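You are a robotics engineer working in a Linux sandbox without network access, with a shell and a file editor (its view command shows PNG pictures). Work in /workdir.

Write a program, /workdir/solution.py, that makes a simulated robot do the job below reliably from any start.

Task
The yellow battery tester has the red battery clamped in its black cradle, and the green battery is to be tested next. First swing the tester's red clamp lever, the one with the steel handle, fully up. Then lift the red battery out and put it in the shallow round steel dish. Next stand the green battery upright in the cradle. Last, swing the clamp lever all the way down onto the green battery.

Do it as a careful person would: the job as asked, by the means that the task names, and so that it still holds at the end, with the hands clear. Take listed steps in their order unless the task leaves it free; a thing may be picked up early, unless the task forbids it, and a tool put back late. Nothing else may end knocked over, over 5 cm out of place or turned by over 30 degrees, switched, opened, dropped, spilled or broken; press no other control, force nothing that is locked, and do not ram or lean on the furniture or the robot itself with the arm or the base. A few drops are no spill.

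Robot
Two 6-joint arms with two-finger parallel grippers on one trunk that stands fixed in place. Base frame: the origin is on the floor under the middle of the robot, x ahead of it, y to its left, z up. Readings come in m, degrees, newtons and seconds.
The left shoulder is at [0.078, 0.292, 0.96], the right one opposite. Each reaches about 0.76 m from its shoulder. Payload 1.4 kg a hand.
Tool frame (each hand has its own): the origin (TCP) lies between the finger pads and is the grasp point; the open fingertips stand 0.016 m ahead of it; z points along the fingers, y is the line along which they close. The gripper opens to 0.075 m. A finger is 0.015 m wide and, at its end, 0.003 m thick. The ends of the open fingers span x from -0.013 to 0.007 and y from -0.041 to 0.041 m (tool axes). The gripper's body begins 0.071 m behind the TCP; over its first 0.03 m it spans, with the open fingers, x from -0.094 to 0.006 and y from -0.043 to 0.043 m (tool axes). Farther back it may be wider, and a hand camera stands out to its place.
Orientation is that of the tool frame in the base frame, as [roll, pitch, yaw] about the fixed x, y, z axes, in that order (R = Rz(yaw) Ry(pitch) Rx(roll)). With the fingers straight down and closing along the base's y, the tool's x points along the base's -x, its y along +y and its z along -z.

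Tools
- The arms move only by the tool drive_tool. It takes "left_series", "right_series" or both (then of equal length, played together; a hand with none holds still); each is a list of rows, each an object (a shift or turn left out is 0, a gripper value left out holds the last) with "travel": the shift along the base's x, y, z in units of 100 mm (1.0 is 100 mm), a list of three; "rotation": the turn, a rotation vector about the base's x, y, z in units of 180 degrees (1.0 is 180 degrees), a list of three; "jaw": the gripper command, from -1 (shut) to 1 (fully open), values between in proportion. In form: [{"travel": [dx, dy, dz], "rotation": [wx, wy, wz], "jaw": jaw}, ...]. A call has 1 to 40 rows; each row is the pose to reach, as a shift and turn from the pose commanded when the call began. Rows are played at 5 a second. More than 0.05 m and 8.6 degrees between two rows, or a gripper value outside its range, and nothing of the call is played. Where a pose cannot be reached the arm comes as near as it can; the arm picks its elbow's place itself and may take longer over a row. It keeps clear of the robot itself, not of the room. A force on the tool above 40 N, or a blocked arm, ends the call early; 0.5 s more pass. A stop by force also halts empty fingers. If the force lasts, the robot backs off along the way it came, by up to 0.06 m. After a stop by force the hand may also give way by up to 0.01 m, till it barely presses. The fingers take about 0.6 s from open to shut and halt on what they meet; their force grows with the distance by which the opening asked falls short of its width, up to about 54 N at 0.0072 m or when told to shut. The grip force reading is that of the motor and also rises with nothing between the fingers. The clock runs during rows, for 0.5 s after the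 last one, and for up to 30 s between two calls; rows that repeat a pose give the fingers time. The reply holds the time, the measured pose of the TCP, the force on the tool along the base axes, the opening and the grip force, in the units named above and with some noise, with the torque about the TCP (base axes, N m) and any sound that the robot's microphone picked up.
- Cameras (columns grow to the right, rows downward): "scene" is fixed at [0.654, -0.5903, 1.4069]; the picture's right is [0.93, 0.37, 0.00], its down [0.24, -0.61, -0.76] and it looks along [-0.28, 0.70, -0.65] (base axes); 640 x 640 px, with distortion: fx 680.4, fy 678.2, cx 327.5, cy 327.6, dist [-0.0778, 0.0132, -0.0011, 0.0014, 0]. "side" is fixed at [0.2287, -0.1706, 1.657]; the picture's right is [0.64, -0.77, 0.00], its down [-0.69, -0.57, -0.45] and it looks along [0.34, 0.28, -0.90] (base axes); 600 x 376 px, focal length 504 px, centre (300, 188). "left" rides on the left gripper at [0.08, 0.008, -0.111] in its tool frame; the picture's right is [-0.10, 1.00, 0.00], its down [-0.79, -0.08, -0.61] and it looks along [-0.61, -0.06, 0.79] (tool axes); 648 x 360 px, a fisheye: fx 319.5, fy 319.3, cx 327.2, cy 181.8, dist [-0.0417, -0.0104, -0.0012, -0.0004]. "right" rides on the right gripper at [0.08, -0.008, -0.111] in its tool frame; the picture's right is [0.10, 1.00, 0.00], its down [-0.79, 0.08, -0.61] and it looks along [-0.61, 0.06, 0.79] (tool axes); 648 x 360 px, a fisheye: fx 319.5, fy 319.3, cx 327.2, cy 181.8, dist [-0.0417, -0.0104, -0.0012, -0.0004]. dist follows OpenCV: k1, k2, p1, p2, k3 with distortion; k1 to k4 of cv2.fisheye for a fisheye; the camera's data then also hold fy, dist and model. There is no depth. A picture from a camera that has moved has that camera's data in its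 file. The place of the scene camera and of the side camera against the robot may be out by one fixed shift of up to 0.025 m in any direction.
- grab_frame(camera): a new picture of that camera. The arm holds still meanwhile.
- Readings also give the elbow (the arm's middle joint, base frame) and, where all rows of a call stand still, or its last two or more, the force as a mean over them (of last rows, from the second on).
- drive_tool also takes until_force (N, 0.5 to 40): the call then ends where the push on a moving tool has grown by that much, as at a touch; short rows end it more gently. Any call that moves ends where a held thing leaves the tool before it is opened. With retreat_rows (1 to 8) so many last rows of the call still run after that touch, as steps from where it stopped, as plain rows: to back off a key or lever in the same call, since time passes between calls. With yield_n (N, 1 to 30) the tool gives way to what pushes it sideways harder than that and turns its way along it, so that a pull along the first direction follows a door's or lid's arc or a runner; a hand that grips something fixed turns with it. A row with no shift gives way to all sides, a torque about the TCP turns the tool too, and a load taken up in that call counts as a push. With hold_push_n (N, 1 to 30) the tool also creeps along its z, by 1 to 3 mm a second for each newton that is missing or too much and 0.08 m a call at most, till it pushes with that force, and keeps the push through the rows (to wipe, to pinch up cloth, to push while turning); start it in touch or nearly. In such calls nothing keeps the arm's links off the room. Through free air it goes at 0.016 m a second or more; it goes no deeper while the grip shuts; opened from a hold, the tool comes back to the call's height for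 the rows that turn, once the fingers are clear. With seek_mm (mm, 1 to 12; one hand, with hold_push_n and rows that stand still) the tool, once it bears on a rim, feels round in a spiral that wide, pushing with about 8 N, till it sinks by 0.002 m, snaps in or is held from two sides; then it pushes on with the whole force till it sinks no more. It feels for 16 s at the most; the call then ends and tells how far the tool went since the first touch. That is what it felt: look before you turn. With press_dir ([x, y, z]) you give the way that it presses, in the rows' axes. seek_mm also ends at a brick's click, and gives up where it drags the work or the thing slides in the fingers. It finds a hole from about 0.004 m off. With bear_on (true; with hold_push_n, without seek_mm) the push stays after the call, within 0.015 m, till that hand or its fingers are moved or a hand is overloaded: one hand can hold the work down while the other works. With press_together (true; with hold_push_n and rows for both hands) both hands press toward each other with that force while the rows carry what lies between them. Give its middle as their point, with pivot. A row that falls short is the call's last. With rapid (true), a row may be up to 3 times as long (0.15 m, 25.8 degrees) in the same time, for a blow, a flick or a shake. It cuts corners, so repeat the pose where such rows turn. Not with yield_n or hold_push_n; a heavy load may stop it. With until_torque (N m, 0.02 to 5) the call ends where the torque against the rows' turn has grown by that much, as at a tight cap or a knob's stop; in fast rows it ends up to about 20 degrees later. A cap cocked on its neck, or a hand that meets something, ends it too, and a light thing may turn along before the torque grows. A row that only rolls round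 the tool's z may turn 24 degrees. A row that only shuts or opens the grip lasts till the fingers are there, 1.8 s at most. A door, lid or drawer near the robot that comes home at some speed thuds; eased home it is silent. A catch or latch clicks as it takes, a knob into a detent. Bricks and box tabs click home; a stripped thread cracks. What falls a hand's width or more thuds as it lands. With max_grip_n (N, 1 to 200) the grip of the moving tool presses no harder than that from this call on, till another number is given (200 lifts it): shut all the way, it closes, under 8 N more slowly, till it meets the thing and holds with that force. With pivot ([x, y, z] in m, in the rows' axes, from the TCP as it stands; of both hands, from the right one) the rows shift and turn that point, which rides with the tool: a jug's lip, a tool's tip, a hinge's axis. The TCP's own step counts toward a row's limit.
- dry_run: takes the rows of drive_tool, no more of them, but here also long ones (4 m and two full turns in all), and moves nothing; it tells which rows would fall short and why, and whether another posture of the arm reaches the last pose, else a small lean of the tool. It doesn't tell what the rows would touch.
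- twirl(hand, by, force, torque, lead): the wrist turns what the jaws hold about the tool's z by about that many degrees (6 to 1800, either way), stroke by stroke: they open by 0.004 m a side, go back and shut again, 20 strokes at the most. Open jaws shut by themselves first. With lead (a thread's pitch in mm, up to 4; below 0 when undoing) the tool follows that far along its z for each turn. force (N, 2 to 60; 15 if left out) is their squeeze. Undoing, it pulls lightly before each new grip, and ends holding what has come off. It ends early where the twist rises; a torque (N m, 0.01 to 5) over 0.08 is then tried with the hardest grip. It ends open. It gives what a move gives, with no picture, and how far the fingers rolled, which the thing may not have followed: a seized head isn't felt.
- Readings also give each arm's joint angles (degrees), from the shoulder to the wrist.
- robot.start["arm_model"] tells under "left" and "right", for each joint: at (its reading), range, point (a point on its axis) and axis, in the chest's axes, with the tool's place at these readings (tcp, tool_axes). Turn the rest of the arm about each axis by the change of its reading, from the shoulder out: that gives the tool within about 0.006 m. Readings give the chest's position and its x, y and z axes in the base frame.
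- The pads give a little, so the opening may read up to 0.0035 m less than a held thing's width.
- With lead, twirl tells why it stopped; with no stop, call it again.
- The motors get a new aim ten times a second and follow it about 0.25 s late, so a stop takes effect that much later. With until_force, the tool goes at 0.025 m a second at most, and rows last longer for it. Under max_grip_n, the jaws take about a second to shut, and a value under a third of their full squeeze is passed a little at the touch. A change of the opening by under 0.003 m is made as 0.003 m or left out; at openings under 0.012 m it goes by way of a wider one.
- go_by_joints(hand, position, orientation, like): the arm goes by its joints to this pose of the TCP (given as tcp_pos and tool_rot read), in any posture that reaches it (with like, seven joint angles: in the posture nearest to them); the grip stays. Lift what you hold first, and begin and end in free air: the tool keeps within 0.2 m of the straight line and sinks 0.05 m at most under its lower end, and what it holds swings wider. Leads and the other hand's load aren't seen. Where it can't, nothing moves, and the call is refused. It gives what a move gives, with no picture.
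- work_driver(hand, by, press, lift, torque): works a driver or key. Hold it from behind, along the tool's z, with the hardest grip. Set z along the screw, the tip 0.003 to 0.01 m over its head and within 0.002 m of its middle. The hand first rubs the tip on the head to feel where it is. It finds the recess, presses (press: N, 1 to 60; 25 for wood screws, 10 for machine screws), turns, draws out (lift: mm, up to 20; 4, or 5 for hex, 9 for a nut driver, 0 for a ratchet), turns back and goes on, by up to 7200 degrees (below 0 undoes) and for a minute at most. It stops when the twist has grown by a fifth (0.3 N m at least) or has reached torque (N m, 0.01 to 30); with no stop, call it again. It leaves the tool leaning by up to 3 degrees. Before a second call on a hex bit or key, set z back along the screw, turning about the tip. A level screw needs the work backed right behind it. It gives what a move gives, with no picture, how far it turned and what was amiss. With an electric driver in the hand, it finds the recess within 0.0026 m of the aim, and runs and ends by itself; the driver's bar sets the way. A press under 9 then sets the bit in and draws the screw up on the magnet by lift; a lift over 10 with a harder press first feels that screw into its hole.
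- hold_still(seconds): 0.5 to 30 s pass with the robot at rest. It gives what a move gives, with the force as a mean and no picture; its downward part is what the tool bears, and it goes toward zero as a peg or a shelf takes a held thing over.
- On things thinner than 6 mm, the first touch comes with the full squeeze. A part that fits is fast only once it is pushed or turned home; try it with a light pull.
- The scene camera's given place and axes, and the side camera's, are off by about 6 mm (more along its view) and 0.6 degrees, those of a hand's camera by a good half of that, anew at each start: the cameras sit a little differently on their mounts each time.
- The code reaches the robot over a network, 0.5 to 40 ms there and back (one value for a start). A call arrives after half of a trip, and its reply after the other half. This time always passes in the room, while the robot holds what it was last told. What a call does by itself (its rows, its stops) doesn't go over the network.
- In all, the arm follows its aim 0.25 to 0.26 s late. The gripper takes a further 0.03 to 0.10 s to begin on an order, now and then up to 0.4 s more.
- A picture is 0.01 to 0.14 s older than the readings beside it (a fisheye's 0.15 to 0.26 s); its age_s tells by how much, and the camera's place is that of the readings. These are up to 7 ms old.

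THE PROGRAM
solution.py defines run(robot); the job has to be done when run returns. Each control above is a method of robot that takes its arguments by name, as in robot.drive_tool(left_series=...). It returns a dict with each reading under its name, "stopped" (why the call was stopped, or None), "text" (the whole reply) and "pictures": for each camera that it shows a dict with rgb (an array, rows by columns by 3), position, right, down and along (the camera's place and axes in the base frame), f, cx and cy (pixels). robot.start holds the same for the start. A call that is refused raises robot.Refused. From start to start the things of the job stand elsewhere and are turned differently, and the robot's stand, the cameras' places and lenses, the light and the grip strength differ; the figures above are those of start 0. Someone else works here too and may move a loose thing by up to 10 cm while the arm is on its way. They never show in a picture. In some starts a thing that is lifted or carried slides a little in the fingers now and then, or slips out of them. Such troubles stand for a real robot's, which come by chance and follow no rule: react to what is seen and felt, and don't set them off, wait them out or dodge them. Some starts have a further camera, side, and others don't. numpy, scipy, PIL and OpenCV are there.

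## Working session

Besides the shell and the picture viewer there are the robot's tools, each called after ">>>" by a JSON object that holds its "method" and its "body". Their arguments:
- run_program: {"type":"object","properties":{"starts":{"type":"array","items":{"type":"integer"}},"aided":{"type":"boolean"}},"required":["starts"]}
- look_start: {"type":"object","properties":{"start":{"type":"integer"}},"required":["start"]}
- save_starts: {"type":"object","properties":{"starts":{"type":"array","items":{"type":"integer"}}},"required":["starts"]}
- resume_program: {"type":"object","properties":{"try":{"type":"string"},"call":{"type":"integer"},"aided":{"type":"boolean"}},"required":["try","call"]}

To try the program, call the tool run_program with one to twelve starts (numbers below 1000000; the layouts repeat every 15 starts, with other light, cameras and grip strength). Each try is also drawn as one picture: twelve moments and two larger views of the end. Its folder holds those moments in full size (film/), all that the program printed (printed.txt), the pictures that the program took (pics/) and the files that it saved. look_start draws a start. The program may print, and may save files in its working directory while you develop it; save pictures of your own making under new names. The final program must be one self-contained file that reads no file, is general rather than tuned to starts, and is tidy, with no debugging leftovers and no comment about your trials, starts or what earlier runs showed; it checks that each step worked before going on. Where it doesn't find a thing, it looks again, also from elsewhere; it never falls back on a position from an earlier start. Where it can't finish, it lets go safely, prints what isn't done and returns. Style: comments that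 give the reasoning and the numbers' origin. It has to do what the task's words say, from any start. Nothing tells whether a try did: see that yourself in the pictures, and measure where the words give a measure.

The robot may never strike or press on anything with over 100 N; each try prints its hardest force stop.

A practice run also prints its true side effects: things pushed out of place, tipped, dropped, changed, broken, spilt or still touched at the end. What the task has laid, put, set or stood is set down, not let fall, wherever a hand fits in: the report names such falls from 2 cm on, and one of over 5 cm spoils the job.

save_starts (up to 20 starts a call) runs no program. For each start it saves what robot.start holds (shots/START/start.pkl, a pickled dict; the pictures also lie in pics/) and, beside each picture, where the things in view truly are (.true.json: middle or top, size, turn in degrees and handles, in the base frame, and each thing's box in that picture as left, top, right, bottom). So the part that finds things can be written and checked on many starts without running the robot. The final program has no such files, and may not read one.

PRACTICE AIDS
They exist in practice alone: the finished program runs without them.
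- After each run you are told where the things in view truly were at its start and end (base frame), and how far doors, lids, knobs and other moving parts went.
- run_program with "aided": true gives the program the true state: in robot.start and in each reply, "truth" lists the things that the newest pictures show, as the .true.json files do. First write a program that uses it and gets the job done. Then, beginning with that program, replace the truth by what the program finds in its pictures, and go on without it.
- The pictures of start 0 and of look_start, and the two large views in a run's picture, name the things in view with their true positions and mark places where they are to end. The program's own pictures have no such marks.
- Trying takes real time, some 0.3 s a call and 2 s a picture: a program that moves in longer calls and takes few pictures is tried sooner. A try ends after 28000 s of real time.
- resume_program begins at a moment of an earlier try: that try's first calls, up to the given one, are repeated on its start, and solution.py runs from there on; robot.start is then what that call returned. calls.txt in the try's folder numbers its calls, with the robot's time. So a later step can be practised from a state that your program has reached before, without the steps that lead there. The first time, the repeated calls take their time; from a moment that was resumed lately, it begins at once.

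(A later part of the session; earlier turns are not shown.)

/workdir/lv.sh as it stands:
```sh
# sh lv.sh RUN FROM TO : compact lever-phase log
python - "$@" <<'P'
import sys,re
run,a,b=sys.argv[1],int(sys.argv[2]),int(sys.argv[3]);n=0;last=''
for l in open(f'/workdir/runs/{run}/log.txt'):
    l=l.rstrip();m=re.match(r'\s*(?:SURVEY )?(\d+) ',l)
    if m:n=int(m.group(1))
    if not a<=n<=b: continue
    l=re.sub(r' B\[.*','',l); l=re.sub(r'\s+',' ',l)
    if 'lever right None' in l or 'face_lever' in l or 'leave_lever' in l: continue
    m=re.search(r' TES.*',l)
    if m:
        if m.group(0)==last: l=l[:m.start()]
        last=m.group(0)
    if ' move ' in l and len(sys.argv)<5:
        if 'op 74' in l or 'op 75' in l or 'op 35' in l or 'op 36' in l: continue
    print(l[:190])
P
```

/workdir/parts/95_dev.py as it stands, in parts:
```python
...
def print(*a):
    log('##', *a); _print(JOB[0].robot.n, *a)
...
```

```bash
cd /workdir && sh lv.sh 017_start0 0 22 a; echo; sh lv.sh 017_start6 72 83 a
```

```text
 > withdraw []
 1 t6 l move [ 250.9 419.3 1028.4] err [ 0.9 -0.7 -1.6] [-0.1 0.5 -0.1] F [-1. -3. -2.] My 0.03 op 75.1 str
 2 t14 r move [ 250.8 -421.2 1029.1] err [ 0.8 -1.2 -0.9] [0.1 0.3 0.2] F [-1. 2. -2.] My 0.01 op 75.1 str
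 4 scene loc tester sh 0.98 n 259 d [-0. -0.4 0.3] [-0.1 0.1 0. ] LEV 1.2
 4 side loc tester sh 0.97 n 128 d [8.9 6.1 1.9] [-0. -0. 0.1] LEV 1.2
 4 lever scene [0.2, 0.96] LEV 1.2
 4 scene loc red sh 0.95 n 39 d [-0.2 -0.1 -0. ] [ 0. -0.1 -0. ]
 4 scene loc green sh 0.00 n 0 d [0. 0. 0.] [-0. 0. 0.]
 find_cells scene green []
 4 side loc green sh 0.00 n 0 d [0. 0. 0.] [0. 0. 0.]
 find_cells side green [(array([ 1.4, 96.7, 27.3]), np.float64(1.0), np.float64(0.87))]
 4 dish scene [ -87.5 -259.9 0. ] 0.71
SURVEY 4 tester [592.1 79. 780. ] -0.2 lev 0.2 {'red': (array([-0.2, -0.1, 56.1]), 0), 'green': (array([ 0.6, 95.9, 29.1]), 1)} dish [ -87.5 -259.9 0. ] cpu 3
## Step: swing the lever up
 > work_catch [1]
 5 t25 l move [-41. 91.3 201.3] err [-1.2 0.6 2.7] [-0.2 -0.1 -0.3] F [-5. 1. -2.] My 0.01 op 75.1 str
 6 left loc tester sh 0.88 n 136 d [ -3.4 -9. -13.1] [-0.1 3.5 -0.8] LEV 1.2 TES [0.621, 0.03, 0.826] -90.0 t0
 7 t27 l move [-30.7 74.7 168.1] err [-0.7 -0.3 3.1] [ 0.1 -0. 0. ] F [-6. 2. -0.] My -0.04 op 75.1 str
 8 left loc tester sh 0.94 n 223 d [-0.1 1.8 1.4] [0.2 0.3 0. ] LEV 1.2
 8 lever left [1.46, 0.85] LEV 1.2
 > hold_tester []
 9 t37 r move [ -98.5 -106.1 153.8] err [-1.9 -2.1 -1. ] [-0.2 0.1 -0.1] F [-3. -2. 1.] My 0.02 op 75.1 str
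 10 right loc tester sh 0.92 n 123 d [ 8.4 -6.7 -11.1] [-1.8 0.6 2.1] LEV 1.2
 11 t39 r move [-65.9 -80.1 105.2] err [-1.5 1.3 1.2] [-0.1 0.1 0. ] F [-5. -2. 2.] My 0.02 op 75.1 str
 12 right loc tester sh 0.90 n 213 d [ 1.1 -1.7 1.3] [ 0. -0.1 -0.3] LEV 1.2
 13 t41 r move [-38. -64.7 69.5] err [ 0.5 -1.4 0.1] [-0.2 -0.1 -0.5] F [-6. -4. 0.] My -0.01 op 0.0 str
 14 right loc tester sh 0.81 n 238 d [0.4 0.4 0.9] [ 0. -0.1 -0.1] LEV 1.2
 15 t44 r move [-27.4 -52.2 45.3] err [-1.7 2.2 0.2] [0.3 0.2 0.4] F [-4. -3. 1.] My 0.04 op 0.0 str
 16 right loc tester sh 0.63 n 194 d [-2.3 3.4 0.3] [0. 0.1 0.4] LEV 1.2
 17 t46 r move [-24.7 -54.6 37.5] err [ 0.9 -0.3 2.4] [ 0.1 -0. -0.1] F [-2. -2. 1.] My 0.09 op 0.0 str [ 0.1 0.2 0.2 -0.3 0. -0.1]
 ! stopped in row 5 (right hand): the arm was blocked (hand on something outside); the commanded pose is now the measured one
## Trouble: the right arm didn't finish a move (stopped in row 5 (right hand): the arm was blocked (hand on something outside); the commanded pose is now the measured one)
 > withdraw []
 19 t50 r move [-50.1 -72.1 67.9] err [-3.7 -2.8 -7.4] [-0.9 1.2 0.1] F [ 3. 3. -2.] My 0.02 op 0.0 str
 21 t60 l move [-344.2 339.6 250. ] err [-0.8 -0. 0. ] [ 0.1 -0.3 0. ] F [ 1. -1. -2.] My -0.08 op 75.1 str

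 72 grip 31.7 F 60.0
 73 t185 r move [-0.1 -0.9 70.6] err [-0.4 0.2 1. ] [-0.1 -0. -0.2] F [-1. -1. -1.] My -0.02 op 31.7 str [ 0. -0.5 -0.3 -0.9 0.3 0. ]
 74 t187 r move [ 0.5 -1.8 93.8] err [ 0.3 -0.6 -1.8] [-0.3 -0. 0.3] F [ 1. 2. -4.] My -0.08 op 31.7 str [ 0. -0.5 -0.3 -0.9 0.3 0. ]
 75 right loc tester sh 0.81 n 128 d [ 1.3 -0.4 1.7] [ 0.2 -0.2 -0.2] LEV 97.6 TES [0.463, 0.08, 0.826] -83.0 t0
 75 right loc red sh 0.92 n 110 d [ 1.6 0.7 -0.1] [-0.4 1.2 -0. ]
 held [ 8.6 0.2 10.2] axis [-0.726, 0.001, -0.687] foot [-0.2 -1.2 49.8] lean 2.0
 > put_in_dish []
 77 t201 r move [-186.9 -257.2 80.4] err [-2.7 -2.5 -5. ] [-0.8 0.6 -0. ] F [-0. -1. 2.] My 0.03 op 31.7 str [ 0. -0.5 -0.3 -0.9 0.3 0. ]
 78 right loc tester sh 0.85 n 56 d [-4.7 6.9 2.5] [ 0.4 -0.9 -0.1] LEV 97.6
 78 right loc red sh 0.86 n 118 d [0. 0.1 0.2] [ 0.7 -1.3 -0. ]
 held [ 8.4 0.3 10.2] axis [-0.709, 0.004, -0.706] foot [-180.3 -264.2 39.8] lean 0.5
 79 dish scene [-181.3 -255.9 0. ] 0.76
 ! right hand out of reach, approached as far as the arm can: row 5 (row 5: the arm would meet the robot's body; short by 0.003 m and 0.0 degrees)
## Trouble: the right arm didn't finish a move (out of reach)
 > withdraw []
 ! right hand out of reach, approached as far as the arm can: row 1 (row 1: the arm would meet the robot's body; short by 0.009 m and 2.0 degrees)
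## Trouble: the right arm didn't finish a move (out of reach)
 > withdraw []
 ! right hand out of reach, approached as far as the arm can: row 1 (row 1: the arm would meet the robot's body; short by 0.009 m and 2.0 degrees)
## Trouble: the right arm didn't finish a move (out of reach)
 > withdraw []
 ! right hand out of reach, approached as far as the arm can: row 1 (row 1: the arm would meet the robot's body; short by 0.009 m and 2.0 degrees)
## Trouble: the right arm didn't finish a move (out of reach)
 > withdraw []
 ! right hand out of reach, approached as far as the arm can: row 1 (row 1: the arm would meet the robot's body; short by 0.009 m and 2.0 degrees)
## Trouble: the right arm didn't finish a move (out of reach)
 > withdraw []
 ! right hand out of reach, approached as far as the arm can: row 1 (row 1: the arm would meet the robot's body; short by 0.009 m and 2.0 degrees)
## Trouble: the right arm didn't finish a move (out of reach)
 > withdraw []
 ! right hand out of reach, approached as far as the arm can: row 1 (row 1: the arm would meet the robot's body; short by 0.008 m and 2.0 degrees)
## Trouble: the right arm didn't finish a move (out of reach)
 > withdraw []
 ! right hand out of reach, approached as far as the arm can: row 1 (row 1: the arm would meet the robot's body; short by 0.008 m and 2.0 degrees)
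## Trouble: the right arm didn't finish a move (out of reach)
```

View /workdir/runs/017_start0/film.png

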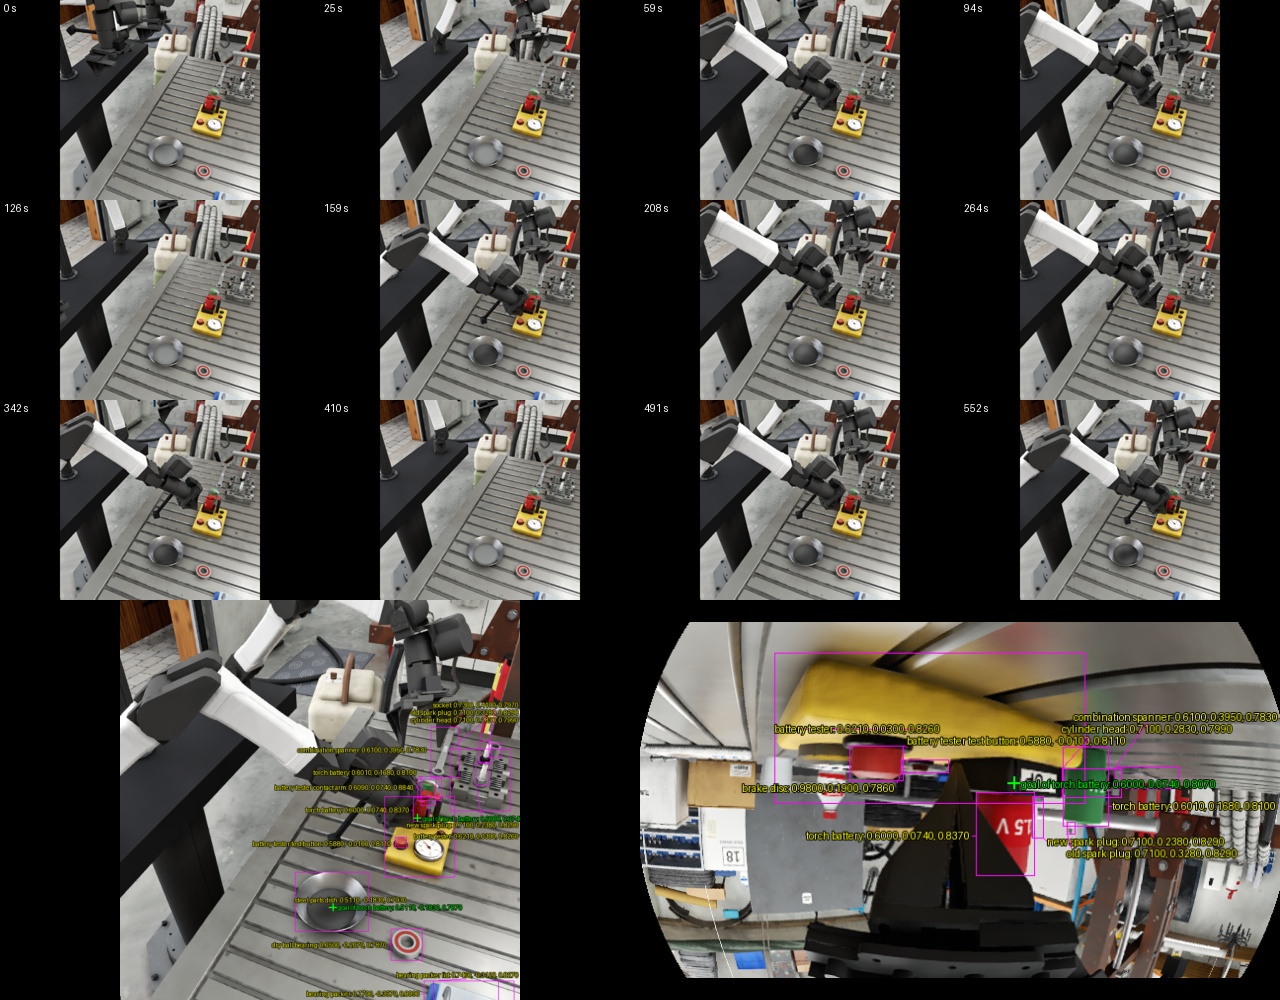

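```bash
cd /workdir && cat > cj.py <<'E'
import sys, pickle, numpy as np
np.set_printoptions(suppress=True, precision=1, linewidth=200)
run=sys.argv[1]; a,b=int(sys.argv[2]),int(sys.argv[3])
st,calls=pickle.load(open(f'runs/{run}/calls.pkl','rb'))
for n,k,o in calls:
    if a<=n<=b:
        side='left' if 'left_series' in k else 'right'
        rows=k[side+'_series']
        print(n,side,len(rows),'last',np.array(rows[-1]['travel'])*100,np.array(rows[-1]['rotation'])*180,'| pos',np.array(o[side+'_tcp_pos'])*1000,np.array(o[side+'_tool_rot']),'q',np.array(o[side+'_joint angles'])[[0,1,3,4,5,6]],'F',o[side+'_ft_force'],o['stopped'] and o['stopped'][:40])
E
python cj.py 017_start0 13 19; python cj.py 017_start0 36 40; grep -n "stopped\|r move.*op 0.0 str \[" runs/017_start29/log.txt runs/017_start19/log.txt runs/017_start6/log.txt | cut -c1-220
```

```text
13 right 6 last [ 28.4  13.3 -34.7] [-0.  -0.2 -1.5] | pos [568.1   7.5 843.9] [-177.9   50.5 -142.3] q [30.6 46.3 83.8 -0.5 86.6 -4.5] F [-5.8, -3.5, 0.4] None
15 right 6 last [  8.4  17.  -23.8] [0.4 0.1 1.3] | pos [579.   20.5 820.5] [-178.6   50.6 -142.1] q [30.9 52.  79.  -1.5 86.  -4.4] F [-4.4, -2.8, 1.0] None
17 right 5 last [ -3.5  -1.5 -14.8] [-1.   0.3  0. ] | pos [579.8  21.3 813. ] [-178.3   50.6 -142. ] q [31.  53.1 78.7 -2.4 86.3 -4.4] F [-2.0, -2.3, 1.4] None
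18 right 5 last [-46.8 -29.4 -72. ] [-7.4 12.1 -0.2] | pos [584.7  25.2 815.3] [-177.7   52.6 -141.3] q [31.1 53.4 79.  -4.9 86.3 -4.6] F [1.0, 0.9, 0.4] stopped in row 5 (right hand): the arm w
19 right 9 last [-23.8 -19.7  41.9] [ 0.5 -0.9  0.1] | pos [554.4   3.9 843.4] [-177.7   51.1 -141.2] q [30.8 43.3 89.7 -4.1 86.1 -5. ] F [3.2, 2.9, -1.8] None
36 right 3 last [-1.7 -2.5 -4.3] [-0.3  0.5 -0.1] | pos [579.3  17.7 819.8] [-178.3   50.2 -142.2] q [30.8 52.  78.8 -0.9 86.3 -4.5] F [-2.7, -0.4, 2.9] None
38 right 5 last [ 2.   1.5 -7.2] [ 0.4  0.1 -0.2] | pos [582.1  19.3 812.7] [-178.2   50.6 -142.1] q [30.8 53.3 78.5 -2.3 86.3 -4.5] F [-5.9, -2.1, 2.7] None
39 right 5 last [-47.8 -28.1 -75.9] [-7.4 12.2 -0.2] | pos [590.   24.7 815.4] [-178.3   52.8 -142.2] q [30.8 54.3 77.4 -4.4 86.1 -4.3] F [-0.2, 0.7, -0.5] stopped in row 5 (right hand): the arm w
40 right 9 last [-21.5 -18.3  47.1] [ 1.1 -1.7  0.1] | pos [561.7   5.4 849.1] [-178.3   52.  -142.3] q [30.5 43.8 88.  -3.7 86.1 -4.4] F [4.8, 2.8, -2.4] None
runs/017_start29/log.txt:29:   18 t45 r move [   2.6 -114.1   37.5] err [1.6 0.1 2.4] [-0.1 -0.4  0.3] F [-0.  0.  2.] My 0.07 op 0.0 str [ 0.   0.1  0.3 -0.2  0.1  0. ]
runs/017_start29/log.txt:30:   19 t47 r move [   1.2 -109.2   34.1] err [-1.4  4.9 -3. ] [ 0.1 -0.3  0.3] F [-2. -1. 10.] My 0.00 op 0.0 str [0.4 4.3 2.5 7.5 1.6 0.2]
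runs/017_start29/log.txt:82:   61 t135 r move [-24.7 -53.8  37.7] err [0.9 0.6 2.6] [ 0.2 -0.4 -0.1] F [-0.  1.  2.] My 0.04 op 0.0 str [-0.1  0.2  0.   0.   0.   0. ]
runs/017_start29/log.txt:83:   62 t137 r move [-24.9 -53.2  34.7] err [-0.2  0.6 -2.3] [ 0.3 -0.4 -0.1] F [-1.  1. 10.] My -0.04 op 0.0 str [0.1 4.1 2.4 7.5 0.2 0.1]
runs/017_start29/log.txt:137:   106 t234 r move [   2.3 -113.5   37.6] err [ 1.1 -0.9  2.5] [ 0.  -0.3 -0.2] F [-2. -0.  2.] My 0.02 op 0.0 str [ 0.   0.3  0.  -0.1 -0.2  0. ]
runs/017_start29/log.txt:138:   107 t235 r move [   6.5 -110.7   34.5] err [ 4.2 -2.8 -2.5] [ 0.8 -0.1 -0.3] F [-2. -0. 14.] My -0.09 op 0.0 str [-0.7  4.7  2.6  4.3 -4.6  0.2]
runs/017_start19/log.txt:29:   17 t38 r move [   1.7 -112.5   38. ] err [0.7 1.6 2.9] [ 0.2 -0.2 -0.2] F [-0. -0.  1.] My 0.06 op 0.0 str [ 0.   0.2  0.2 -0.1  0.   0. ]
runs/017_start19/log.txt:30:   18 t40 r move [   1.6 -110.8   34.8] err [-0.1  1.7 -2.2] [ 0.1 -0.3  0. ] F [-1. -1.  9.] My 0.05 op 0.0 str [ 0.1  3.6  2.2  7.5  0.8 -0. ]
runs/017_start6/log.txt:29:   18 t44 r move [-23.9 -54.   37.8] err [1.8 0.3 2.7] [ 0.4 -0.4 -0. ] F [1. 1. 2.] My 0.08 op 0.0 str [0.  0.2 0.  0.  0.  0. ]
runs/017_start6/log.txt:30:   19 t45 r move [-22.5 -54.3  34.8] err [ 1.4 -0.3 -2.2] [-0.1 -0.6 -0.1] F [ 0.  0. 12.] My -0.03 op 0.0 str [-0.1  3.5  2.1  7.5 -0.4 -0. ]
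```

```bash
cd /workdir && sh lv.sh 017_start29 4 140 | grep -v "loc red\|loc green\|find_cells\|dish s" | cut -c1-170 | head -150
```

```text
 4 scene loc tester sh 0.98 n 304 d [ 0.1 -0.1 0.1] [-0. -0.1 -0. ] LEV 1.2
 4 side loc tester sh 0.97 n 118 d [-0.5 -0.5 3.7] [-0. 0.1 -0.2] LEV 1.2
 4 lever scene [0.89, 0.88] LEV 1.2
SURVEY 4 tester [606.8 56.3 780. ] 0.2 lev 0.9 {'red': (array([-0.5, 0.3, 56.6]), 0), 'green': (array([ 0.3, 119.3, 29.1]), 1)} dish [ -87.5 -221.6 0. ] cpu 3
## Step: swing the lever up
 > work_catch [1]
 7 left loc tester sh 0.74 n 153 d [ 3. -13.8 13.7] [-3.1 -3.1 -0.5] LEV 1.2 TES [0.62, 0.017, 0.826] -90.0 t0
 9 left loc tester sh 0.89 n 238 d [0.9 2.2 2.8] [ 0.1 -0.3 0.5] LEV 1.2
 9 lever left [1.59, 0.86] LEV 1.2
 > hold_tester []
 11 right loc tester sh 0.94 n 173 d [-7.9 6.1 -8.4] [-1.7 -2.1 3.7] LEV 1.2
 13 right loc tester sh 0.98 n 241 d [0.4 0.2 1.2] [ 0. -0.1 -0. ] LEV 1.2
 14 t41 r move [ -9.7 -125.7 69.7] err [-0.6 0.5 0.3] [ 0.1 0. -0.1] F [-5. -2. 0.] My 0.04 op 0.0 str
 15 right loc tester sh 0.79 n 209 d [-0.1 -1.3 0.9] [ 0.1 0.2 -0.1] LEV 1.2
 16 t43 r move [ 1.5 -115.1 45.3] err [ 0.5 -1. 0.3] [ 0.1 -0.2 0.1] F [-3. -1. 1.] My 0.02 op 0.0 str
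 17 right loc tester sh 0.60 n 162 d [0.3 0.1 0.5] [ 0. -1.6 0.1] LEV 1.2
 18 t45 r move [ 2.6 -114.1 37.5] err [1.6 0.1 2.4] [-0.1 -0.4 0.3] F [-0. 0. 2.] My 0.07 op 0.0 str [ 0. 0.1 0.3 -0.2 0.1 0. ]
 19 t47 r move [ 1.2 -109.2 34.1] err [-1.4 4.9 -3. ] [ 0.1 -0.3 0.3] F [-2. -1. 10.] My 0.00 op 0.0 str [0.4 4.3 2.5 7.5 1.6 0.2]
 > take_lever []
 20 t52 l move [-45.6 -1.3 138.1] err [ 0.5 -1.3 3.9] [-0.5 0. -0.1] F [-0. 1. 2.] My 0.06 op 31.4 str
 21 left loc tester sh 0.80 n 113 d [-4.2 -2.3 4.1] [-0.5 -0.2 0.9] LEV 1.2
 22 t53 l move [-27.5 -1.9 129.4] err [ 2.7 -1.9 3.6] [-0.7 -0.7 0.2] F [-4. 2. 0.] My 0.05 op 31.4 str
 23 t55 l move [-30.5 -0.3 126. ] err [-0.3 -0.3 0.2] [ 0.2 0.1 -0.1] F [ 2. -2. 1.] My -0.03 op 31.4 str
 24 left loc tester sh 0.75 n 145 d [0. 2.8 1.2] [0. 0.4 0.4] LEV 1.2
 25 t57 l move [-11.8 0.8 114.4] err [-1.1 0.8 -1.1] [0.4 0.1 0. ] F [-5. 2. 0.] My -0.07 op 31.4 str
 26 grip 7.0 F 58.8
 27 t60 l move [-11.6 0.8 114.6] err [-0.1 -0.2 -0.3] [ 0. -0.1 0.1] F [-5. 2. 0.] My -0.42 op 7.0 str [-0.1 -0. -0.1 0.7 -0.3 0. ]
 28 t61 l move [-11.5 0.8 114.5] err [-0.1 -0. -0.5] [0.2 0.1 0.1] F [-5. 2. -1.] My -0.50 op 7.0 str [-0.1 -0.1 -0. 0.7 -0.5 0. ]
 29 t62 l move [-11.4 0.7 114.4] err [-0.1 -0.1 -0.5] [-0.1 0.1 0. ] F [-5. 2. 0.] My -0.45 op 7.0 str [ 0. -0.1 -0. 1. -0.4 0. ]
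 30 t63 l move [-11.5 0.5 114.3] err [-0.3 -0.2 -0.5] [-0. 0.3 -0. ] F [-4. 2. 1.] My -0.47 op 7.0 str [ 0. -0.1 -0. 1.2 -0.5 0.1]
 31 t64 l move [-11.4 0.5 114.3] err [-0.1 -0. -0.4] [-0.1 -0.1 -0.4] F [-4. 2. 1.] My -0.46 op 7.0 str [ 0. -0. -0.4 2.1 -0.6 0.3]
 32 t65 l move [-11.4 0.3 114.2] err [-0.2 -0.2 -0.5] [-0.1 -0. -0.1] F [-5. 3. 0.] My -0.41 op 7.0 str [ 0. -0.2 -0.2 1.9 -0.7 0.1]
 33 t66 l move [-11.2 -0. 113.8] err [ 0. -0.3 -0.8] [ 0. 0. -0.1] F [-4. 2. -1.] My -0.41 op 7.0 str [-0. -0.2 -0.1 2.2 -0.9 0.2]
 34 t68 l move [-11.3 -0.2 113.8] err [-0.3 -0.2 -0.4] [-0.1 0.1 -0.1] F [-3. 1. 0.] My -0.45 op 7.0 str [ 0. -0.2 -0.1 2.3 -1. 0.2]
 35 t69 l move [-11.7 -0.2 113.8] err [-0.6 -0. -0.4] [-0.3 0.3 -0.1] F [-3. 2. 0.] My -0.42 op 7.0 str [ 0. -0.1 -0.1 2.5 -1.1 0.2]
 36 t70 l move [-11.9 -0.5 113.8] err [-0.4 -0.3 -0.4] [-0.2 0.3 -0.4] F [-3. 2. 0.] My -0.44 op 7.0 str [ 0. -0.2 -0. 2.8 -1.2 0.2]
 37 t71 l move [-12.3 -0.3 113.6] err [-0.6 0.2 -0.6] [-0.2 0.3 -0.4] F [-3. 1. -0.] My -0.41 op 7.0 str [ 0. -0.2 -0.2 3.1 -1.4 0.3]
 38 t72 l move [-12.5 -0.4 113.6] err [-0.4 -0.1 -0.4] [-0.2 0.2 -0.2] F [-2. -0. 1.] My -0.44 op 7.0 str [ 0. -0.3 -0.1 3.4 -1.5 0.4]
 39 t73 l move [-12.9 -0.8 113.5] err [-0.6 -0.4 -0.5] [-0. 0.5 -0.4] F [-2. 2. 0.] My -0.47 op 7.0 str [ 0. -0.3 -0. 3.7 -1.7 0.5]
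 40 t75 l move [-13.5 -0.7 113.6] err [-0.8 0.1 -0.3] [-0.3 0.5 -0.3] F [-2. 1. -1.] My -0.53 op 7.3 str [ 0. -0.2 -0. 4. -1.8 0.5]
 41 t76 l move [-12.8 -0.4 113.9] err [0.7 0.3 0.3] [ 0.2 -0.2 0.1] F [-1. 1. 1.] My -0.18 op 7.3 str
 43 t80 l move [-45.3 1.3 134.2] err [-0.6 0.3 -3.8] [ 0.1 0.3 -0.4] F [ 4. -3. -1.] My -0.02 op 33.3 str
 > withdraw []
 44 t81 r move [ 5.5 -109. 37.1] err [4.3 0.2 3. ] [ 0.4 -0.9 -0. ] F [-3. -1. 0.] My -0.11 op 0.0 str
 45 t83 r move [ -16.5 -133.2 67.6] err [-1.3 0.3 -5.4] [-0.3 0.7 -0.1] F [ 3. 2. -1.] My -0.03 op 0.0 str
 47 t93 l move [-355.2 364.1 248.8] err [ 0.5 -0.7 -1.2] [-0.6 0.4 0.1] F [-1. -2. -3.] My -0.03 op 33.3 str
 49 t104 r move [-357.3 -477.9 248.8] err [ 1. -2.7 -1.2] [-0.1 0.2 0.1] F [-1. 2. -2.] My -0.04 op 0.0 str
 50 scene loc tester sh 0.98 n 306 d [-2.3 0.2 -0. ] [-0. -0. 0.7] LEV 1.2
 50 lever scene [0.46, 0.88] LEV 1.2
SURVEY 50 tester [604.5 56.6 780. ] 0.9 lev 0.5 {'red': (array([-0.5, 0.1, 56.5]), 0), 'green': (array([ 4. , 119. , 29.1]), 2)} dish [ -87.9 -220.8 0. ] cpu 10
## Step: swing the lever up
 > work_catch [1]
 53 left loc tester sh 0.89 n 170 d [14.4 5.6 -8.6] [ 2.9 -4.1 -1.8] LEV 1.2 TES [0.618, 0.018, 0.826] -90.0 t0
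 53 lever left [1.2, 0.81] LEV 1.2
 > hold_tester []
 56 right loc tester sh 0.88 n 203 d [-1.2 -1.6 -4.2] [-0.3 1.9 -0.1] LEV 1.2
 57 t131 r move [-39.6 -63.6 69.9] err [-1. -0.2 0.5] [0.1 0.3 0.1] F [-6. -1. 1.] My -0.05 op 0.0 str
 58 right loc tester sh 0.81 n 235 d [ 1.1 -2.4 0.6] [ 0.1 0.1 -0.2] LEV 1.2
 59 t133 r move [-25.3 -53.5 46.1] err [0.3 0.8 1. ] [ 0.1 -0.3 0.1] F [-5. -2. 2.] My 0.02 op 0.0 str
 60 right loc tester sh 0.64 n 187 d [ 0.1 -0.2 0.4] [-0. -0.2 -0.1] LEV 1.2
 61 t135 r move [-24.7 -53.8 37.7] err [0.9 0.6 2.6] [ 0.2 -0.4 -0.1] F [-0. 1. 2.] My 0.04 op 0.0 str [-0.1 0.2 0. 0. 0. 0. ]
 62 t137 r move [-24.9 -53.2 34.7] err [-0.2 0.6 -2.3] [ 0.3 -0.4 -0.1] F [-1. 1. 10.] My -0.04 op 0.0 str [0.1 4.1 2.4 7.5 0.2 0.1]
 > take_lever []
 63 t143 l move [ -6.1 35.1 129.1] err [-0.1 0.3 4.2] [ 0. -0.4 0.1] F [-0. -1. 3.] My 0.03 op 63.8 str
 64 left loc tester sh 0.79 n 99 d [-5.9 6.9 4.7] [ 1.4 -0.5 -1.3] LEV 1.2
 65 t145 l move [ 0.8 20.9 116.9] err [ 0.4 1.7 -1.9] [0.2 0.1 0.5] F [-5. 2. 0.] My -0.03 op 63.8 str
 66 left loc tester sh 0.76 n 115 d [-1.8 -2.6 -0.1] [-0.5 0.1 0.3] LEV 1.2
 67 t147 l move [ 7.9 0.1 111.5] err [-0.3 0.1 0.3] [ 0.1 -0. -0.1] F [-5. 1. 1.] My 0.02 op 63.8 str
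 68 grip 37.8 F 58.6
 69 t150 l move [ 8.6 0.9 112.4] err [-0.1 0.9 -0.2] [-0. 0.1 0.2] F [-6. 0. -0.] My -0.45 op 37.8 str [ 0. 0.1 -0.2 0.9 -0.3 0.9]
 70 t151 l move [ 9.7 1.8 112.4] err [ 0.9 0.9 -0.2] [0.2 0.1 0.2] F [-4. 1. 0.] My -0.40 op 37.5 str [ 0. -0. 0. 1.1 -0.6 1.6]
 71 t152 l move [ 10.1 3. 112.5] err [ 0.2 1.2 -0.1] [0.3 0. 0.2] F [-5. 0. 1.] My -0.51 op 37.5 str [ 0. 0. 0. 1.4 -0.7 2.1]
 72 t153 l move [ 10.3 3.3 112.5] err [ 0. 0.3 -0.2] [ 0. -0. 0.2] F [-5. 1. 1.] My -0.59 op 37.5 str [ 0. -0. -0.1 1.9 -0.8 2.4]
 73 t154 l move [ 10.9 3.5 112.7] err [ 0.4 0.3 -0. ] [-0.2 0.3 0.3] F [-4. -0. -0.] My -0.50 op 37.2 str [ 0. -0.1 0. 2.4 -0.9 2.8]
 74 t156 l move [ 10.4 3.7 114.4] err [-0.7 0.1 1.5] [-1.1 2.3 1.1] F [-2. -0. 1.] My -0.01 op 37.0 str [ 0. -0.1 0.1 2.5 -1. 1.1]
 75 t157 l move [ 9.5 3.5 116.2] err [-1.1 -0.2 1.6] [-0.7 2. 0.7] F [-2. 0. 0.] My -0.16 op 11.5 str [ 0. -0.1 0.1 2.9 -1.1 2.4]
 76 t158 l move [ 12.9 4.8 117.6] err [3.1 1.4 1.2] [ 0.4 -1.4 0. ] F [-3. 0. -1.] My -0.85 op 8.1 str [ 0. -0.1 0.1 3.8 -1.5 5.2]
 77 t159 l move [ 13.9 5.1 117.7] err [ 0.8 0.3 -0.1] [ 0.3 -0.1 0.1] F [-6. -0. -2.] My -0.81 op 7.8 str [ 0. -0.1 0.1 3.6 -1.6 5.1]
 78 t160 l move [ 14.9 5.5 118.2] err [0.8 0.4 0.3] [0.2 0.3 0.3] F [-4. -1. -1.] My -0.82 op 7.8 str [ 0. -0.2 0.1 4. -1.8 5.2]
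 79 t162 l move [ 15.8 5.9 118.5] err [0.7 0.4 0.1] [-0.2 -0.1 0.1] F [-4. -0. -2.] My -0.95 op 7.8 str [ 0. -0.2 0.1 4.8 -1.6 5.7]
 80 t163 l move [ 15.6 6.3 118.9] err [-0.4 0.4 0.2] [0. 0.4 0.4] F [-4. -1. -1.] My -0.96 op 7.8 str [ 0. 0. -0.1 4.7 -2.1 6.1]
 81 t164 l move [ 16.4 7.2 119.1] err [0.6 0.9 0. ] [-0.2 0.3 0.2] F [-2. -0. -2.] My -1.01 op 7.8 str [ 0. -0.2 0.2 5.2 -1.9 6.6]
 82 t165 l move [ 15.3 7.6 119.7] err [-1.3 0.4 0.4] [-0.4 1.4 0.8] F [-4. 1. -1.] My -0.95 op 7.8 str [ 0. 0. -0.1 5.5 -2.4 6.2]
 83 t167 l move [ 17.5 8.2 120. ] err [2.2 0.7 0.3] [ 0.7 -1.6 -0.6] F [1. 0. 1.] My -0.24 op 7.3 str
 85 t170 l move [ 3.8 43. 132. ] err [ 4.2 1.7 -0.2] [ 0.3 -1.2 0.2] F [ 5. -0. -1.] My 0.01 op 33.3 str
 > withdraw []
 86 t172 l move [ -7. 77.3 163.4] err [2.9 0.5 3.3] [-0.2 -1.3 -0.3] F [ 5. -1. -0.] My -0.02 op 33.3 str
 87 t174 r move [-19.6 -51.5 37.2] err [5.3 1.8 2.5] [ 0.7 -0.8 -0.1] F [-4. -2. 1.] My -0.06 op 0.0 str
 88 t177 r move [-46.7 -68.4 71.6] err [-0.6 1.6 -1.1] [-0. 0.1 0.2] F [ 3. 2. -1.] My 0.07 op 0.0 str
 90 t187 l move [-348.9 367.4 254.5] err [ 0.1 -1.3 4.5] [ 1.2 0. -1.6] F [ 1. -1. -1.] My -0.04 op 33.3 str
 92 t197 r move [-361. -470.4 248.2] err [ 0.6 0.8 -1.8] [0.1 0.2 0.1] F [-0. 2. -3.] My -0.02 op 0.0 str
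 93 scene loc tester sh 0.09 n 24 d [-19.2 27. -0. ] [-0. 0. -5.] LEV 8.8
 93 lever scene [6.32, 0.94] LEV 8.8
SURVEY 93 tester [606.6 70.7 780. ] -66.7 lev 6.3 {'red': (array([-0.9, 1.9, 56.4]), 0), 'green': (array([-96.2, 41.6, 29.1]), 2)} dish [ 182.6 -173.2 0. ] cpu 18
## Step: swing the lever up
 > work_catch [1]
 96 left loc tester sh 0.93 n 199 d [11.7 -0.6 -5.6] [ 0.3 -0.6 1.3] LEV 8.8 TES [0.567, 0.039, 0.826] -157.0 t0
 96 lever left [8.72, 0.86] LEV 8.8
 > hold_tester []
 99 right loc tester sh 0.93 n 219 d [-3.7 -7.8 -5.9] [-1.4 1.6 -0.6] LEV 8.8
 100 t227 r move [ -10.6 -122.4 73.6] err [2.9 2.8 4.2] [ 0.9 -0.6 -0.1] F [-2. -4. 1.] My 0.03 op 0.0 str
 101 t228 r move [ -8.6 -130.7 66.2] err [-3.9 -2.3 -3.2] [-0.7 0.7 0.4] F [-0. 2. 2.] My 0.05 op 0.0 str
 102 t229 r move [ -8.5 -126.2 68.2] err [ 0.2 -0.6 -1.2] [ 0.1 -0.1 0. ] F [-2. -3. 0.] My 0.06 op 0.0 str
 103 right loc tester sh 0.80 n 200 d [-0.6 0.5 0.8] [0.1 0. 0.1] LEV 8.8
 104 t231 r move [ 0.8 -114. 46.9] err [0.1 0.3 1.8] [-0.2 -0.5 -0.2] F [-4. -3. 0.] My 0.01 op 0.0 str
 105 right loc tester sh 0.67 n 173 d [-0.3 0. 0.1] [-0.1 -0.1 -0.1] LEV 8.8
 106 t234 r move [ 2.3 -113.5 37.6] err [ 1.1 -0.9 2.5] [ 0. -0.3 -0.2] F [-2. -0. 2.] My 0.02 op 0.0 str [ 0. 0.3 0. -0.1 -0.2 0. ]
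 107 t235 r move [ 6.5 -110.7 34.5] err [ 4.2 -2.8 -2.5] [ 0.8 -0.1 -0.3] F [-2. -0. 14.] My -0.09 op 0.0 str [-0.7 4.7 2.6 4.3 -4.6 0.2]
 > take_lever []
 108 t239 l move [-46.5 3.4 132. ] err [ 2. 3.9 -6.3] [ 0.1 -0.2 0.2] F [ 4. -2. -0.] My 0.04 op 31.1 str
 109 left loc tester sh 0.89 n 174 d [-3.9 4.4 5.1] [-0.4 -0.1 -0.9] LEV 8.7
 110 t241 l move [-26.4 -0.4 133. ] err [ 0.2 -1.5 3.2] [-0. -0.6 -0.2] F [-5. 0. -1.] My -0.06 op 31.1 str
 111 t242 l move [-28. 1.6 130.9] err [1.4 0.8 1.1] [-0.2 -0.2 0.1] F [-2. 0. 0.] My -0.05 op 31.1 str
 112 left loc tester sh 0.81 n 110 d [-0.4 -0.7 -0.7] [ 0.1 -0. -0.1] LEV 8.6
 113 t244 l move [ -8.1 -0.3 119.7] err [-0.1 -0.3 0.2] [-0.2 -0.6 -0.2] F [-5. 2. 0.] My 0.04 op 31.1 str
 114 grip 7.3 F 58.8
 115 t247 l move [ -7.5 -0.6 120.6] err [ 0.2 0. -0.1] [ 0. -0.1 -0. ] F [-4. 1. 1.] My 0.11 op 7.3 str [ 0. -0.1 -0.1 0.4 0.4 -0. ]
 116 t248 l move [ -7.5 -0.5 121. ] err [0. 0.2 0. ] [ 0. -0.1 -0. ] F [-7. 1. 0.] My 0.10 op 7.3 str [ 0. -0.1 -0.1 0.5 0.6 -0. ]
 117 t249 l move [ -7.4 -0.2 121.5] err [0.2 0.3 0.1] [ 0.1 -0.1 0.1] F [-5. 0. -0.] My 0.11 op 7.3 str [ 0. -0.1 -0.1 0.6 0.8 -0. ]
 118 t250 l move [ -6.6 -0.1 122. ] err [ 0.3 -0.5 0.1] [ 0.2 -0.1 0.3] F [-5. 1. 1.] My 0.04 op 7.3 str [ 0. -0.1 -0.1 0.8 1. -0.2]
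 119 t252 l move [ -6.5 0.5 122.4] err [0.5 0.3 0. ] [ 0.4 -0. 0.3] F [-5. 0. -1.] My 0.10 op 7.3 str [ 0. -0.2 -0.1 0.9 1.2 -0.1]
 120 t253 l move [ -6.4 1. 123. ] err [0.4 0.3 0.2] [ 0.4 -0. 0.4] F [-2. 0. 1.] My 0.23 op 7.3 str [ 0. -0.2 -0.1 1.1 1.4 -0.1]
 121 t254 l move [ -6.2 1.1 124. ] err [0.1 0.1 0.6] [0.6 0.1 0.5] F [-4. 1. -1.] My 0.16 op 7.3 str [ 0. -0.2 -0.1 1.2 1.4 -0.2]
 122 t255 l move [ -5.6 1.3 124.3] err [ 0.3 -0.3 -0.1] [ 0.5 -0. 0.5] F [-3. 0. -0.] My 0.17 op 7.3 str [ 0. -0.3 -0.1 1.4 1.7 -0.4]
 123 t256 l move [ -5.1 1.5 125.1] err [ 0.3 -0.2 0.4] [0.5 0. 0.4] F [-4. -0. -0.] My 0.13 op 7.3 str [ 0. -0.4 -0.1 1.6 2.1 -0.4]
 124 t257 l move [ -5.8 2. 126.1] err [0.1 1.2 0.6] [1. 0.2 0.9] F [-3. 0. -1.] My 0.27 op 7.3 str [ 0. -0.2 -0.2 1.8 1.6 -0.5]
 125 t259 l move [ -6.8 2.9 127.2] err [0.3 1.6 0.7] [0.9 0.3 0.8] F [-5. -0. -1.] My 0.25 op 7.3 str [ 0. -0.4 -0.2 2. 2.1 -0.7]
 126 t260 l move [ -7.6 3.6 128.6] err [0.2 1.3 1. ] [1.2 0.3 1. ] F [-4. -0. -2.] My 0.24 op 7.3 str [ 0. -0.4 -0.2 2. 2. -0.9]
 127 t261 l move [ -8.6 4. 129.5] err [-0.1 1.3 0.5] [0.9 0.1 0.7] F [-3. -1. -1.] My 0.29 op 7.3 str [ 0. -0.4 -0.2 2.5 2.7 -0.9]
 128 t262 l move [ -7.3 3.4 129.2] err [-0. -1.4 -0.3] [-0.4 0.2 -0.1] F [-5. -0. -1.] My 0.27 op 7.3 str
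 130 t266 l move [-37.7 1.8 154.1] err [ 0.7 0. -0.9] [0.1 0. 0.5] F [ 5. -1. 1.] My -0.02 op 33.3 str
 > withdraw []
 131 t267 r move [ 5.5 -107. 37.5] err [3. 2.4 3. ] [ 0.1 -1.3 -0.4] F [0. 0. 2.] My -0.11 op 0.0 str
 132 t269 r move [ -14.8 -130.6 72.5] err [ 1.1 0.2 -0.8] [ 0.3 -0.1 -0. ] F [ 4. 3. -2.] My -0.02 op 0.0 str
 134 t279 l move [-460.4 -189.8 250.3] err [-0.1 -1.7 0.3] [ 0.2 0.9 -0.3] F [-0. -2. -3.] My -0.08 op 33.3 str
 136 t292 r move [ 308.6 -521.6 249.3] err [ 0.1 0.7 -0.7] [ 0.4 0.5 -0.2] F [-0. 0. -2.] My 0.00 op 0.0 str
 137 scene loc tester sh 0.94 n 294 d [0.5 7. 0.1] [-0. 0. 3.] LEV 21.0
 137 lever scene [18.61, 0.94] LEV 21.0
SURVEY 137 tester [607.2 77.8 780. ] -63.7 lev 18.6 {'red': (array([-0.7, 1.9, 56.5]), 0), 'green': (array([-87.9, 43. , 29.1]), 2)} dish [ 179.5 -185.9 0. ] cpu 24
## Step: swing the lever up
 140 left loc tester sh 0.98 n 221 d [ 5.7 -2.9 -3.9] [ 0.2 -0.3 1. ] LEV 21.0 TES [0.57, 0.044, 0.826] -154.0 t0
 140 lever left [20.12, 0.93] LEV 21.0
 > stroke [102.0]
 > take_lever []
```

```bash
cd /workdir && ls exp runs/017_start29/film | head -60; ls runs/017_start29/pics | sed -n 1,40p | tr '\n' ' '; cat t_plan.py; cat ov.py
```

```text
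exp:
e1.py
e2.py
e3.py

runs/017_start29/film:
00_0s.png
01_24s.png
02_69s.png
03_102s.png
04_135s.png
05_195s.png
06_233s.png
07_329s.png
08_402s.png
09_462s.png
10_626s.png
11_644s.png
000_left.json 000_left.png 000_right.json 000_right.png 000_scene.json 000_scene.png 000_side.json 000_side.png 005_scene.json 005_scene.png 006_side.json 006_side.png 010_left.json 010_left.png 012_left.json 012_left.png 015_right.json 015_right.png 017_right.json 017_right.png 019_right.json 019_right.png 022_right.json 022_right.png 027_left.json 027_left.png 030_left.json 030_left.png 063_scene.json 063_scene.png 067_left.json 067_left.png 071_right.json 071_right.png 073_right.json 073_right.png 075_right.json 075_right.png 081_left.json 081_left.png # planning test with an ideal arm and ideal sight
from dev import *
import time,copy
class Rb:
    Refused=KeyError
def fake(s,move=None,seed=0,lying=None):
    rb=Rb();rb.start=pickle.load(open(f'shots/{s}/start.pkl','rb'));tr=truth(s);rng=np.random.default_rng(seed)
    Hand.see=lambda *a:None
    j=Job(rb);b=j.bench;c=tr['battery tester cradle'];j.trace=[]
    b.tester=pose((c[0],c[1],BENCH));b.angle=1.2;b.cells={'red':seat(b.tester),'green':cell_pose(np.r_[tr['green'][:2],BENCH+CELL_LENGTH/2],UP)};b.dish=np.r_[tr['steel parts dish'][:2],BENCH]
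    if move:
        for _ in range(200):
            a=rng.uniform(0,6.28);d=rng.uniform(.04,.1)*np.array([np.cos(a),np.sin(a),0])
            g=b.cells['green'][:3,3]+d*(move=='green');di=b.dish+d*(move=='dish');T=shifted(b.tester,d*(move=='tester'))
            dist=lambda p:TESTER[0].distance(apply(inv(T),[[p[0],p[1],BENCH+.01]]))[0]
            if dist(g)>.03 and dist(di)>.07 and apart(g,di)>.09 and di[0]>.27 and g[0]>.25: break
        b.move_tester(T);b.cells['green'][:3,3]=g;b.dish=di
    for h in j.hands:
        h.reply=dict(rb.start);h.located=True
        def mv(*w,h=h,step=.015,touching=False,push=None,torque=None,opening=None):
            ps=between(h.pose,w,step);sp=h.solve([h.pose]+ps)[1]
            if sp[1:].min()<min(sp[0],0)-1.5: raise Trouble('cannot reach')
            j.trace.append((h.side,h.spare(ps).min()))
            T=w[-1].copy()
            if h.carrying and touching: T[2,3]=max(T[2,3],h.floor)
            h.reply[h.side+'_tcp_pos']=T[:3,3];h.reply[h.side+'_tool_rot']=Rotation.from_matrix(T[:3,:3]).as_euler('xyz',degrees=True)
            if opening is not None:h.reply[h.side+'_opening']=opening
        def snd(steps,opening=None,h=h,**k):
            if opening is not None:h.reply[h.side+'_opening']=opening if opening>0 else j.width
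        h.move=mv;h.send=snd
    j.survey=lambda:None;j.sight=lambda *a,**k:None;j.spot_lever=lambda v:(b.angle,1);j.check_grip=lambda *a:None
    def tc(*a): j.width=.032;return True
    j.track_cell=tc;j.dish_moved=lambda *a:False
    pl=j.take_lever;ll=j.leave_lever;j.strokes=[];j.stiff=True
    def p2(p,T): j.width=p.width;j.g=p;pl(p,T);j.strokes.append('%s%d'%({PLATE:'P',HANDLE:'H',BOTH_LEGS:'S%d/'%bearing(T[:3,2])}[p],180-lean(T)))
    def l3(t):
        if j.g is BOTH_LEGS: t=14 if t>0 else -20
        else: t=max(t,7-b.angle)
        ll(t);j.strokes[-1]+='>%d'%b.angle
    j.take_lever=p2;j.leave_lever=l3
    ht=j.hold_tester
    def h2(a): j.width=0;ht(a);T=j.right.pose;j.strokes.append('[%d/%d y%.0f]'%(180-lean(T),bearing(T[:3,2]),1000*(T-b.tester)[1,3]))
    j.hold_tester=h2
    lo=j.lower
    def l2(h,rest,*a): h.floor=rest[2,3];return lo(h,rest,*a)
    j.lower=l2
    j.fixed_view=j.hand_view=lambda *a:None
    cg=j.choose_grip
    def c2(*a):
        r=cg(*a);j.said.append('%s%d/%d'%(r[0].side[0],r[1],r[2]));return r
    j.choose_grip=c2;j.said=[]
    return j
import dev
if __name__=='__main__':
  move=sys.argv[1] if sys.argv[1]!='-' else None
  for s in (map(int,sys.argv[3:]) if sys.argv[3:] else range(15)):
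   for seed in range(int(sys.argv[2])):
    j=fake(s,move,seed+100*s);t0=time.time();b=j.bench;out=[]
    dev.print=lambda *a:out.append(' '.join(map(str,a)))
    where=' T %s G %s D %s'%(b.tester[:2,3].round(2),(b.cells['green']-b.tester)[:2,3].round(2),b.dish[:2].round(2))
    j.work()
    bad=[o for o in out if not o.startswith(('Step','Done'))]
    if bad or not move: print(s,seed,where,*j.said[:3],*j.strokes[:14],'minspare %.0f'%min(t[1] for t in j.trace),out[out.index(bad[0])-1] if bad else '',bad[:1],len(bad),out[-1],'%.0fs'%(time.time()-t0),flush=True)
# python ov.py RUN call... : pictures with the fitted (and guessed) things drawn in
from dev import *
run=sys.argv[1];V=pickle.load(open(f'runs/{run}/views.pkl','rb'));ims=[];lab=[]
grabs=[int(l.split()[0]) for l in open(f'runs/{run}/calls.txt') if 'grab_frame' in l]
files=[f[:-4] for f in sorted(glob.glob(f'runs/{run}/pics/*.png')) if '/000_' not in f];print(len(grabs),len(files))
for a in sys.argv[2:]:
    n,_,ang=a.partition(':');n=int(n)
    vs=[v for v in V if v[0]==n];cam=vs[0][1]
    p=loadpic(files[grabs.index(n)]);v=View(p,cam);print(n,p.get('age_s'))
    im=None
    for _,_,T,what,F,G in vs[:1]:
        v.T=T
        it=[(TESTER,F)]+([(LEVER,lever_pose(F,float(ang)))] if ang else []) if what=='tester' else [(CELL[what],F)]
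        im=draw(v,it,2)
    ims.append(im);lab.append(n)
sheet(ims,2,(800,int(800*ims[0].shape[0]/ims[0].shape[1])),labels=lab)
```

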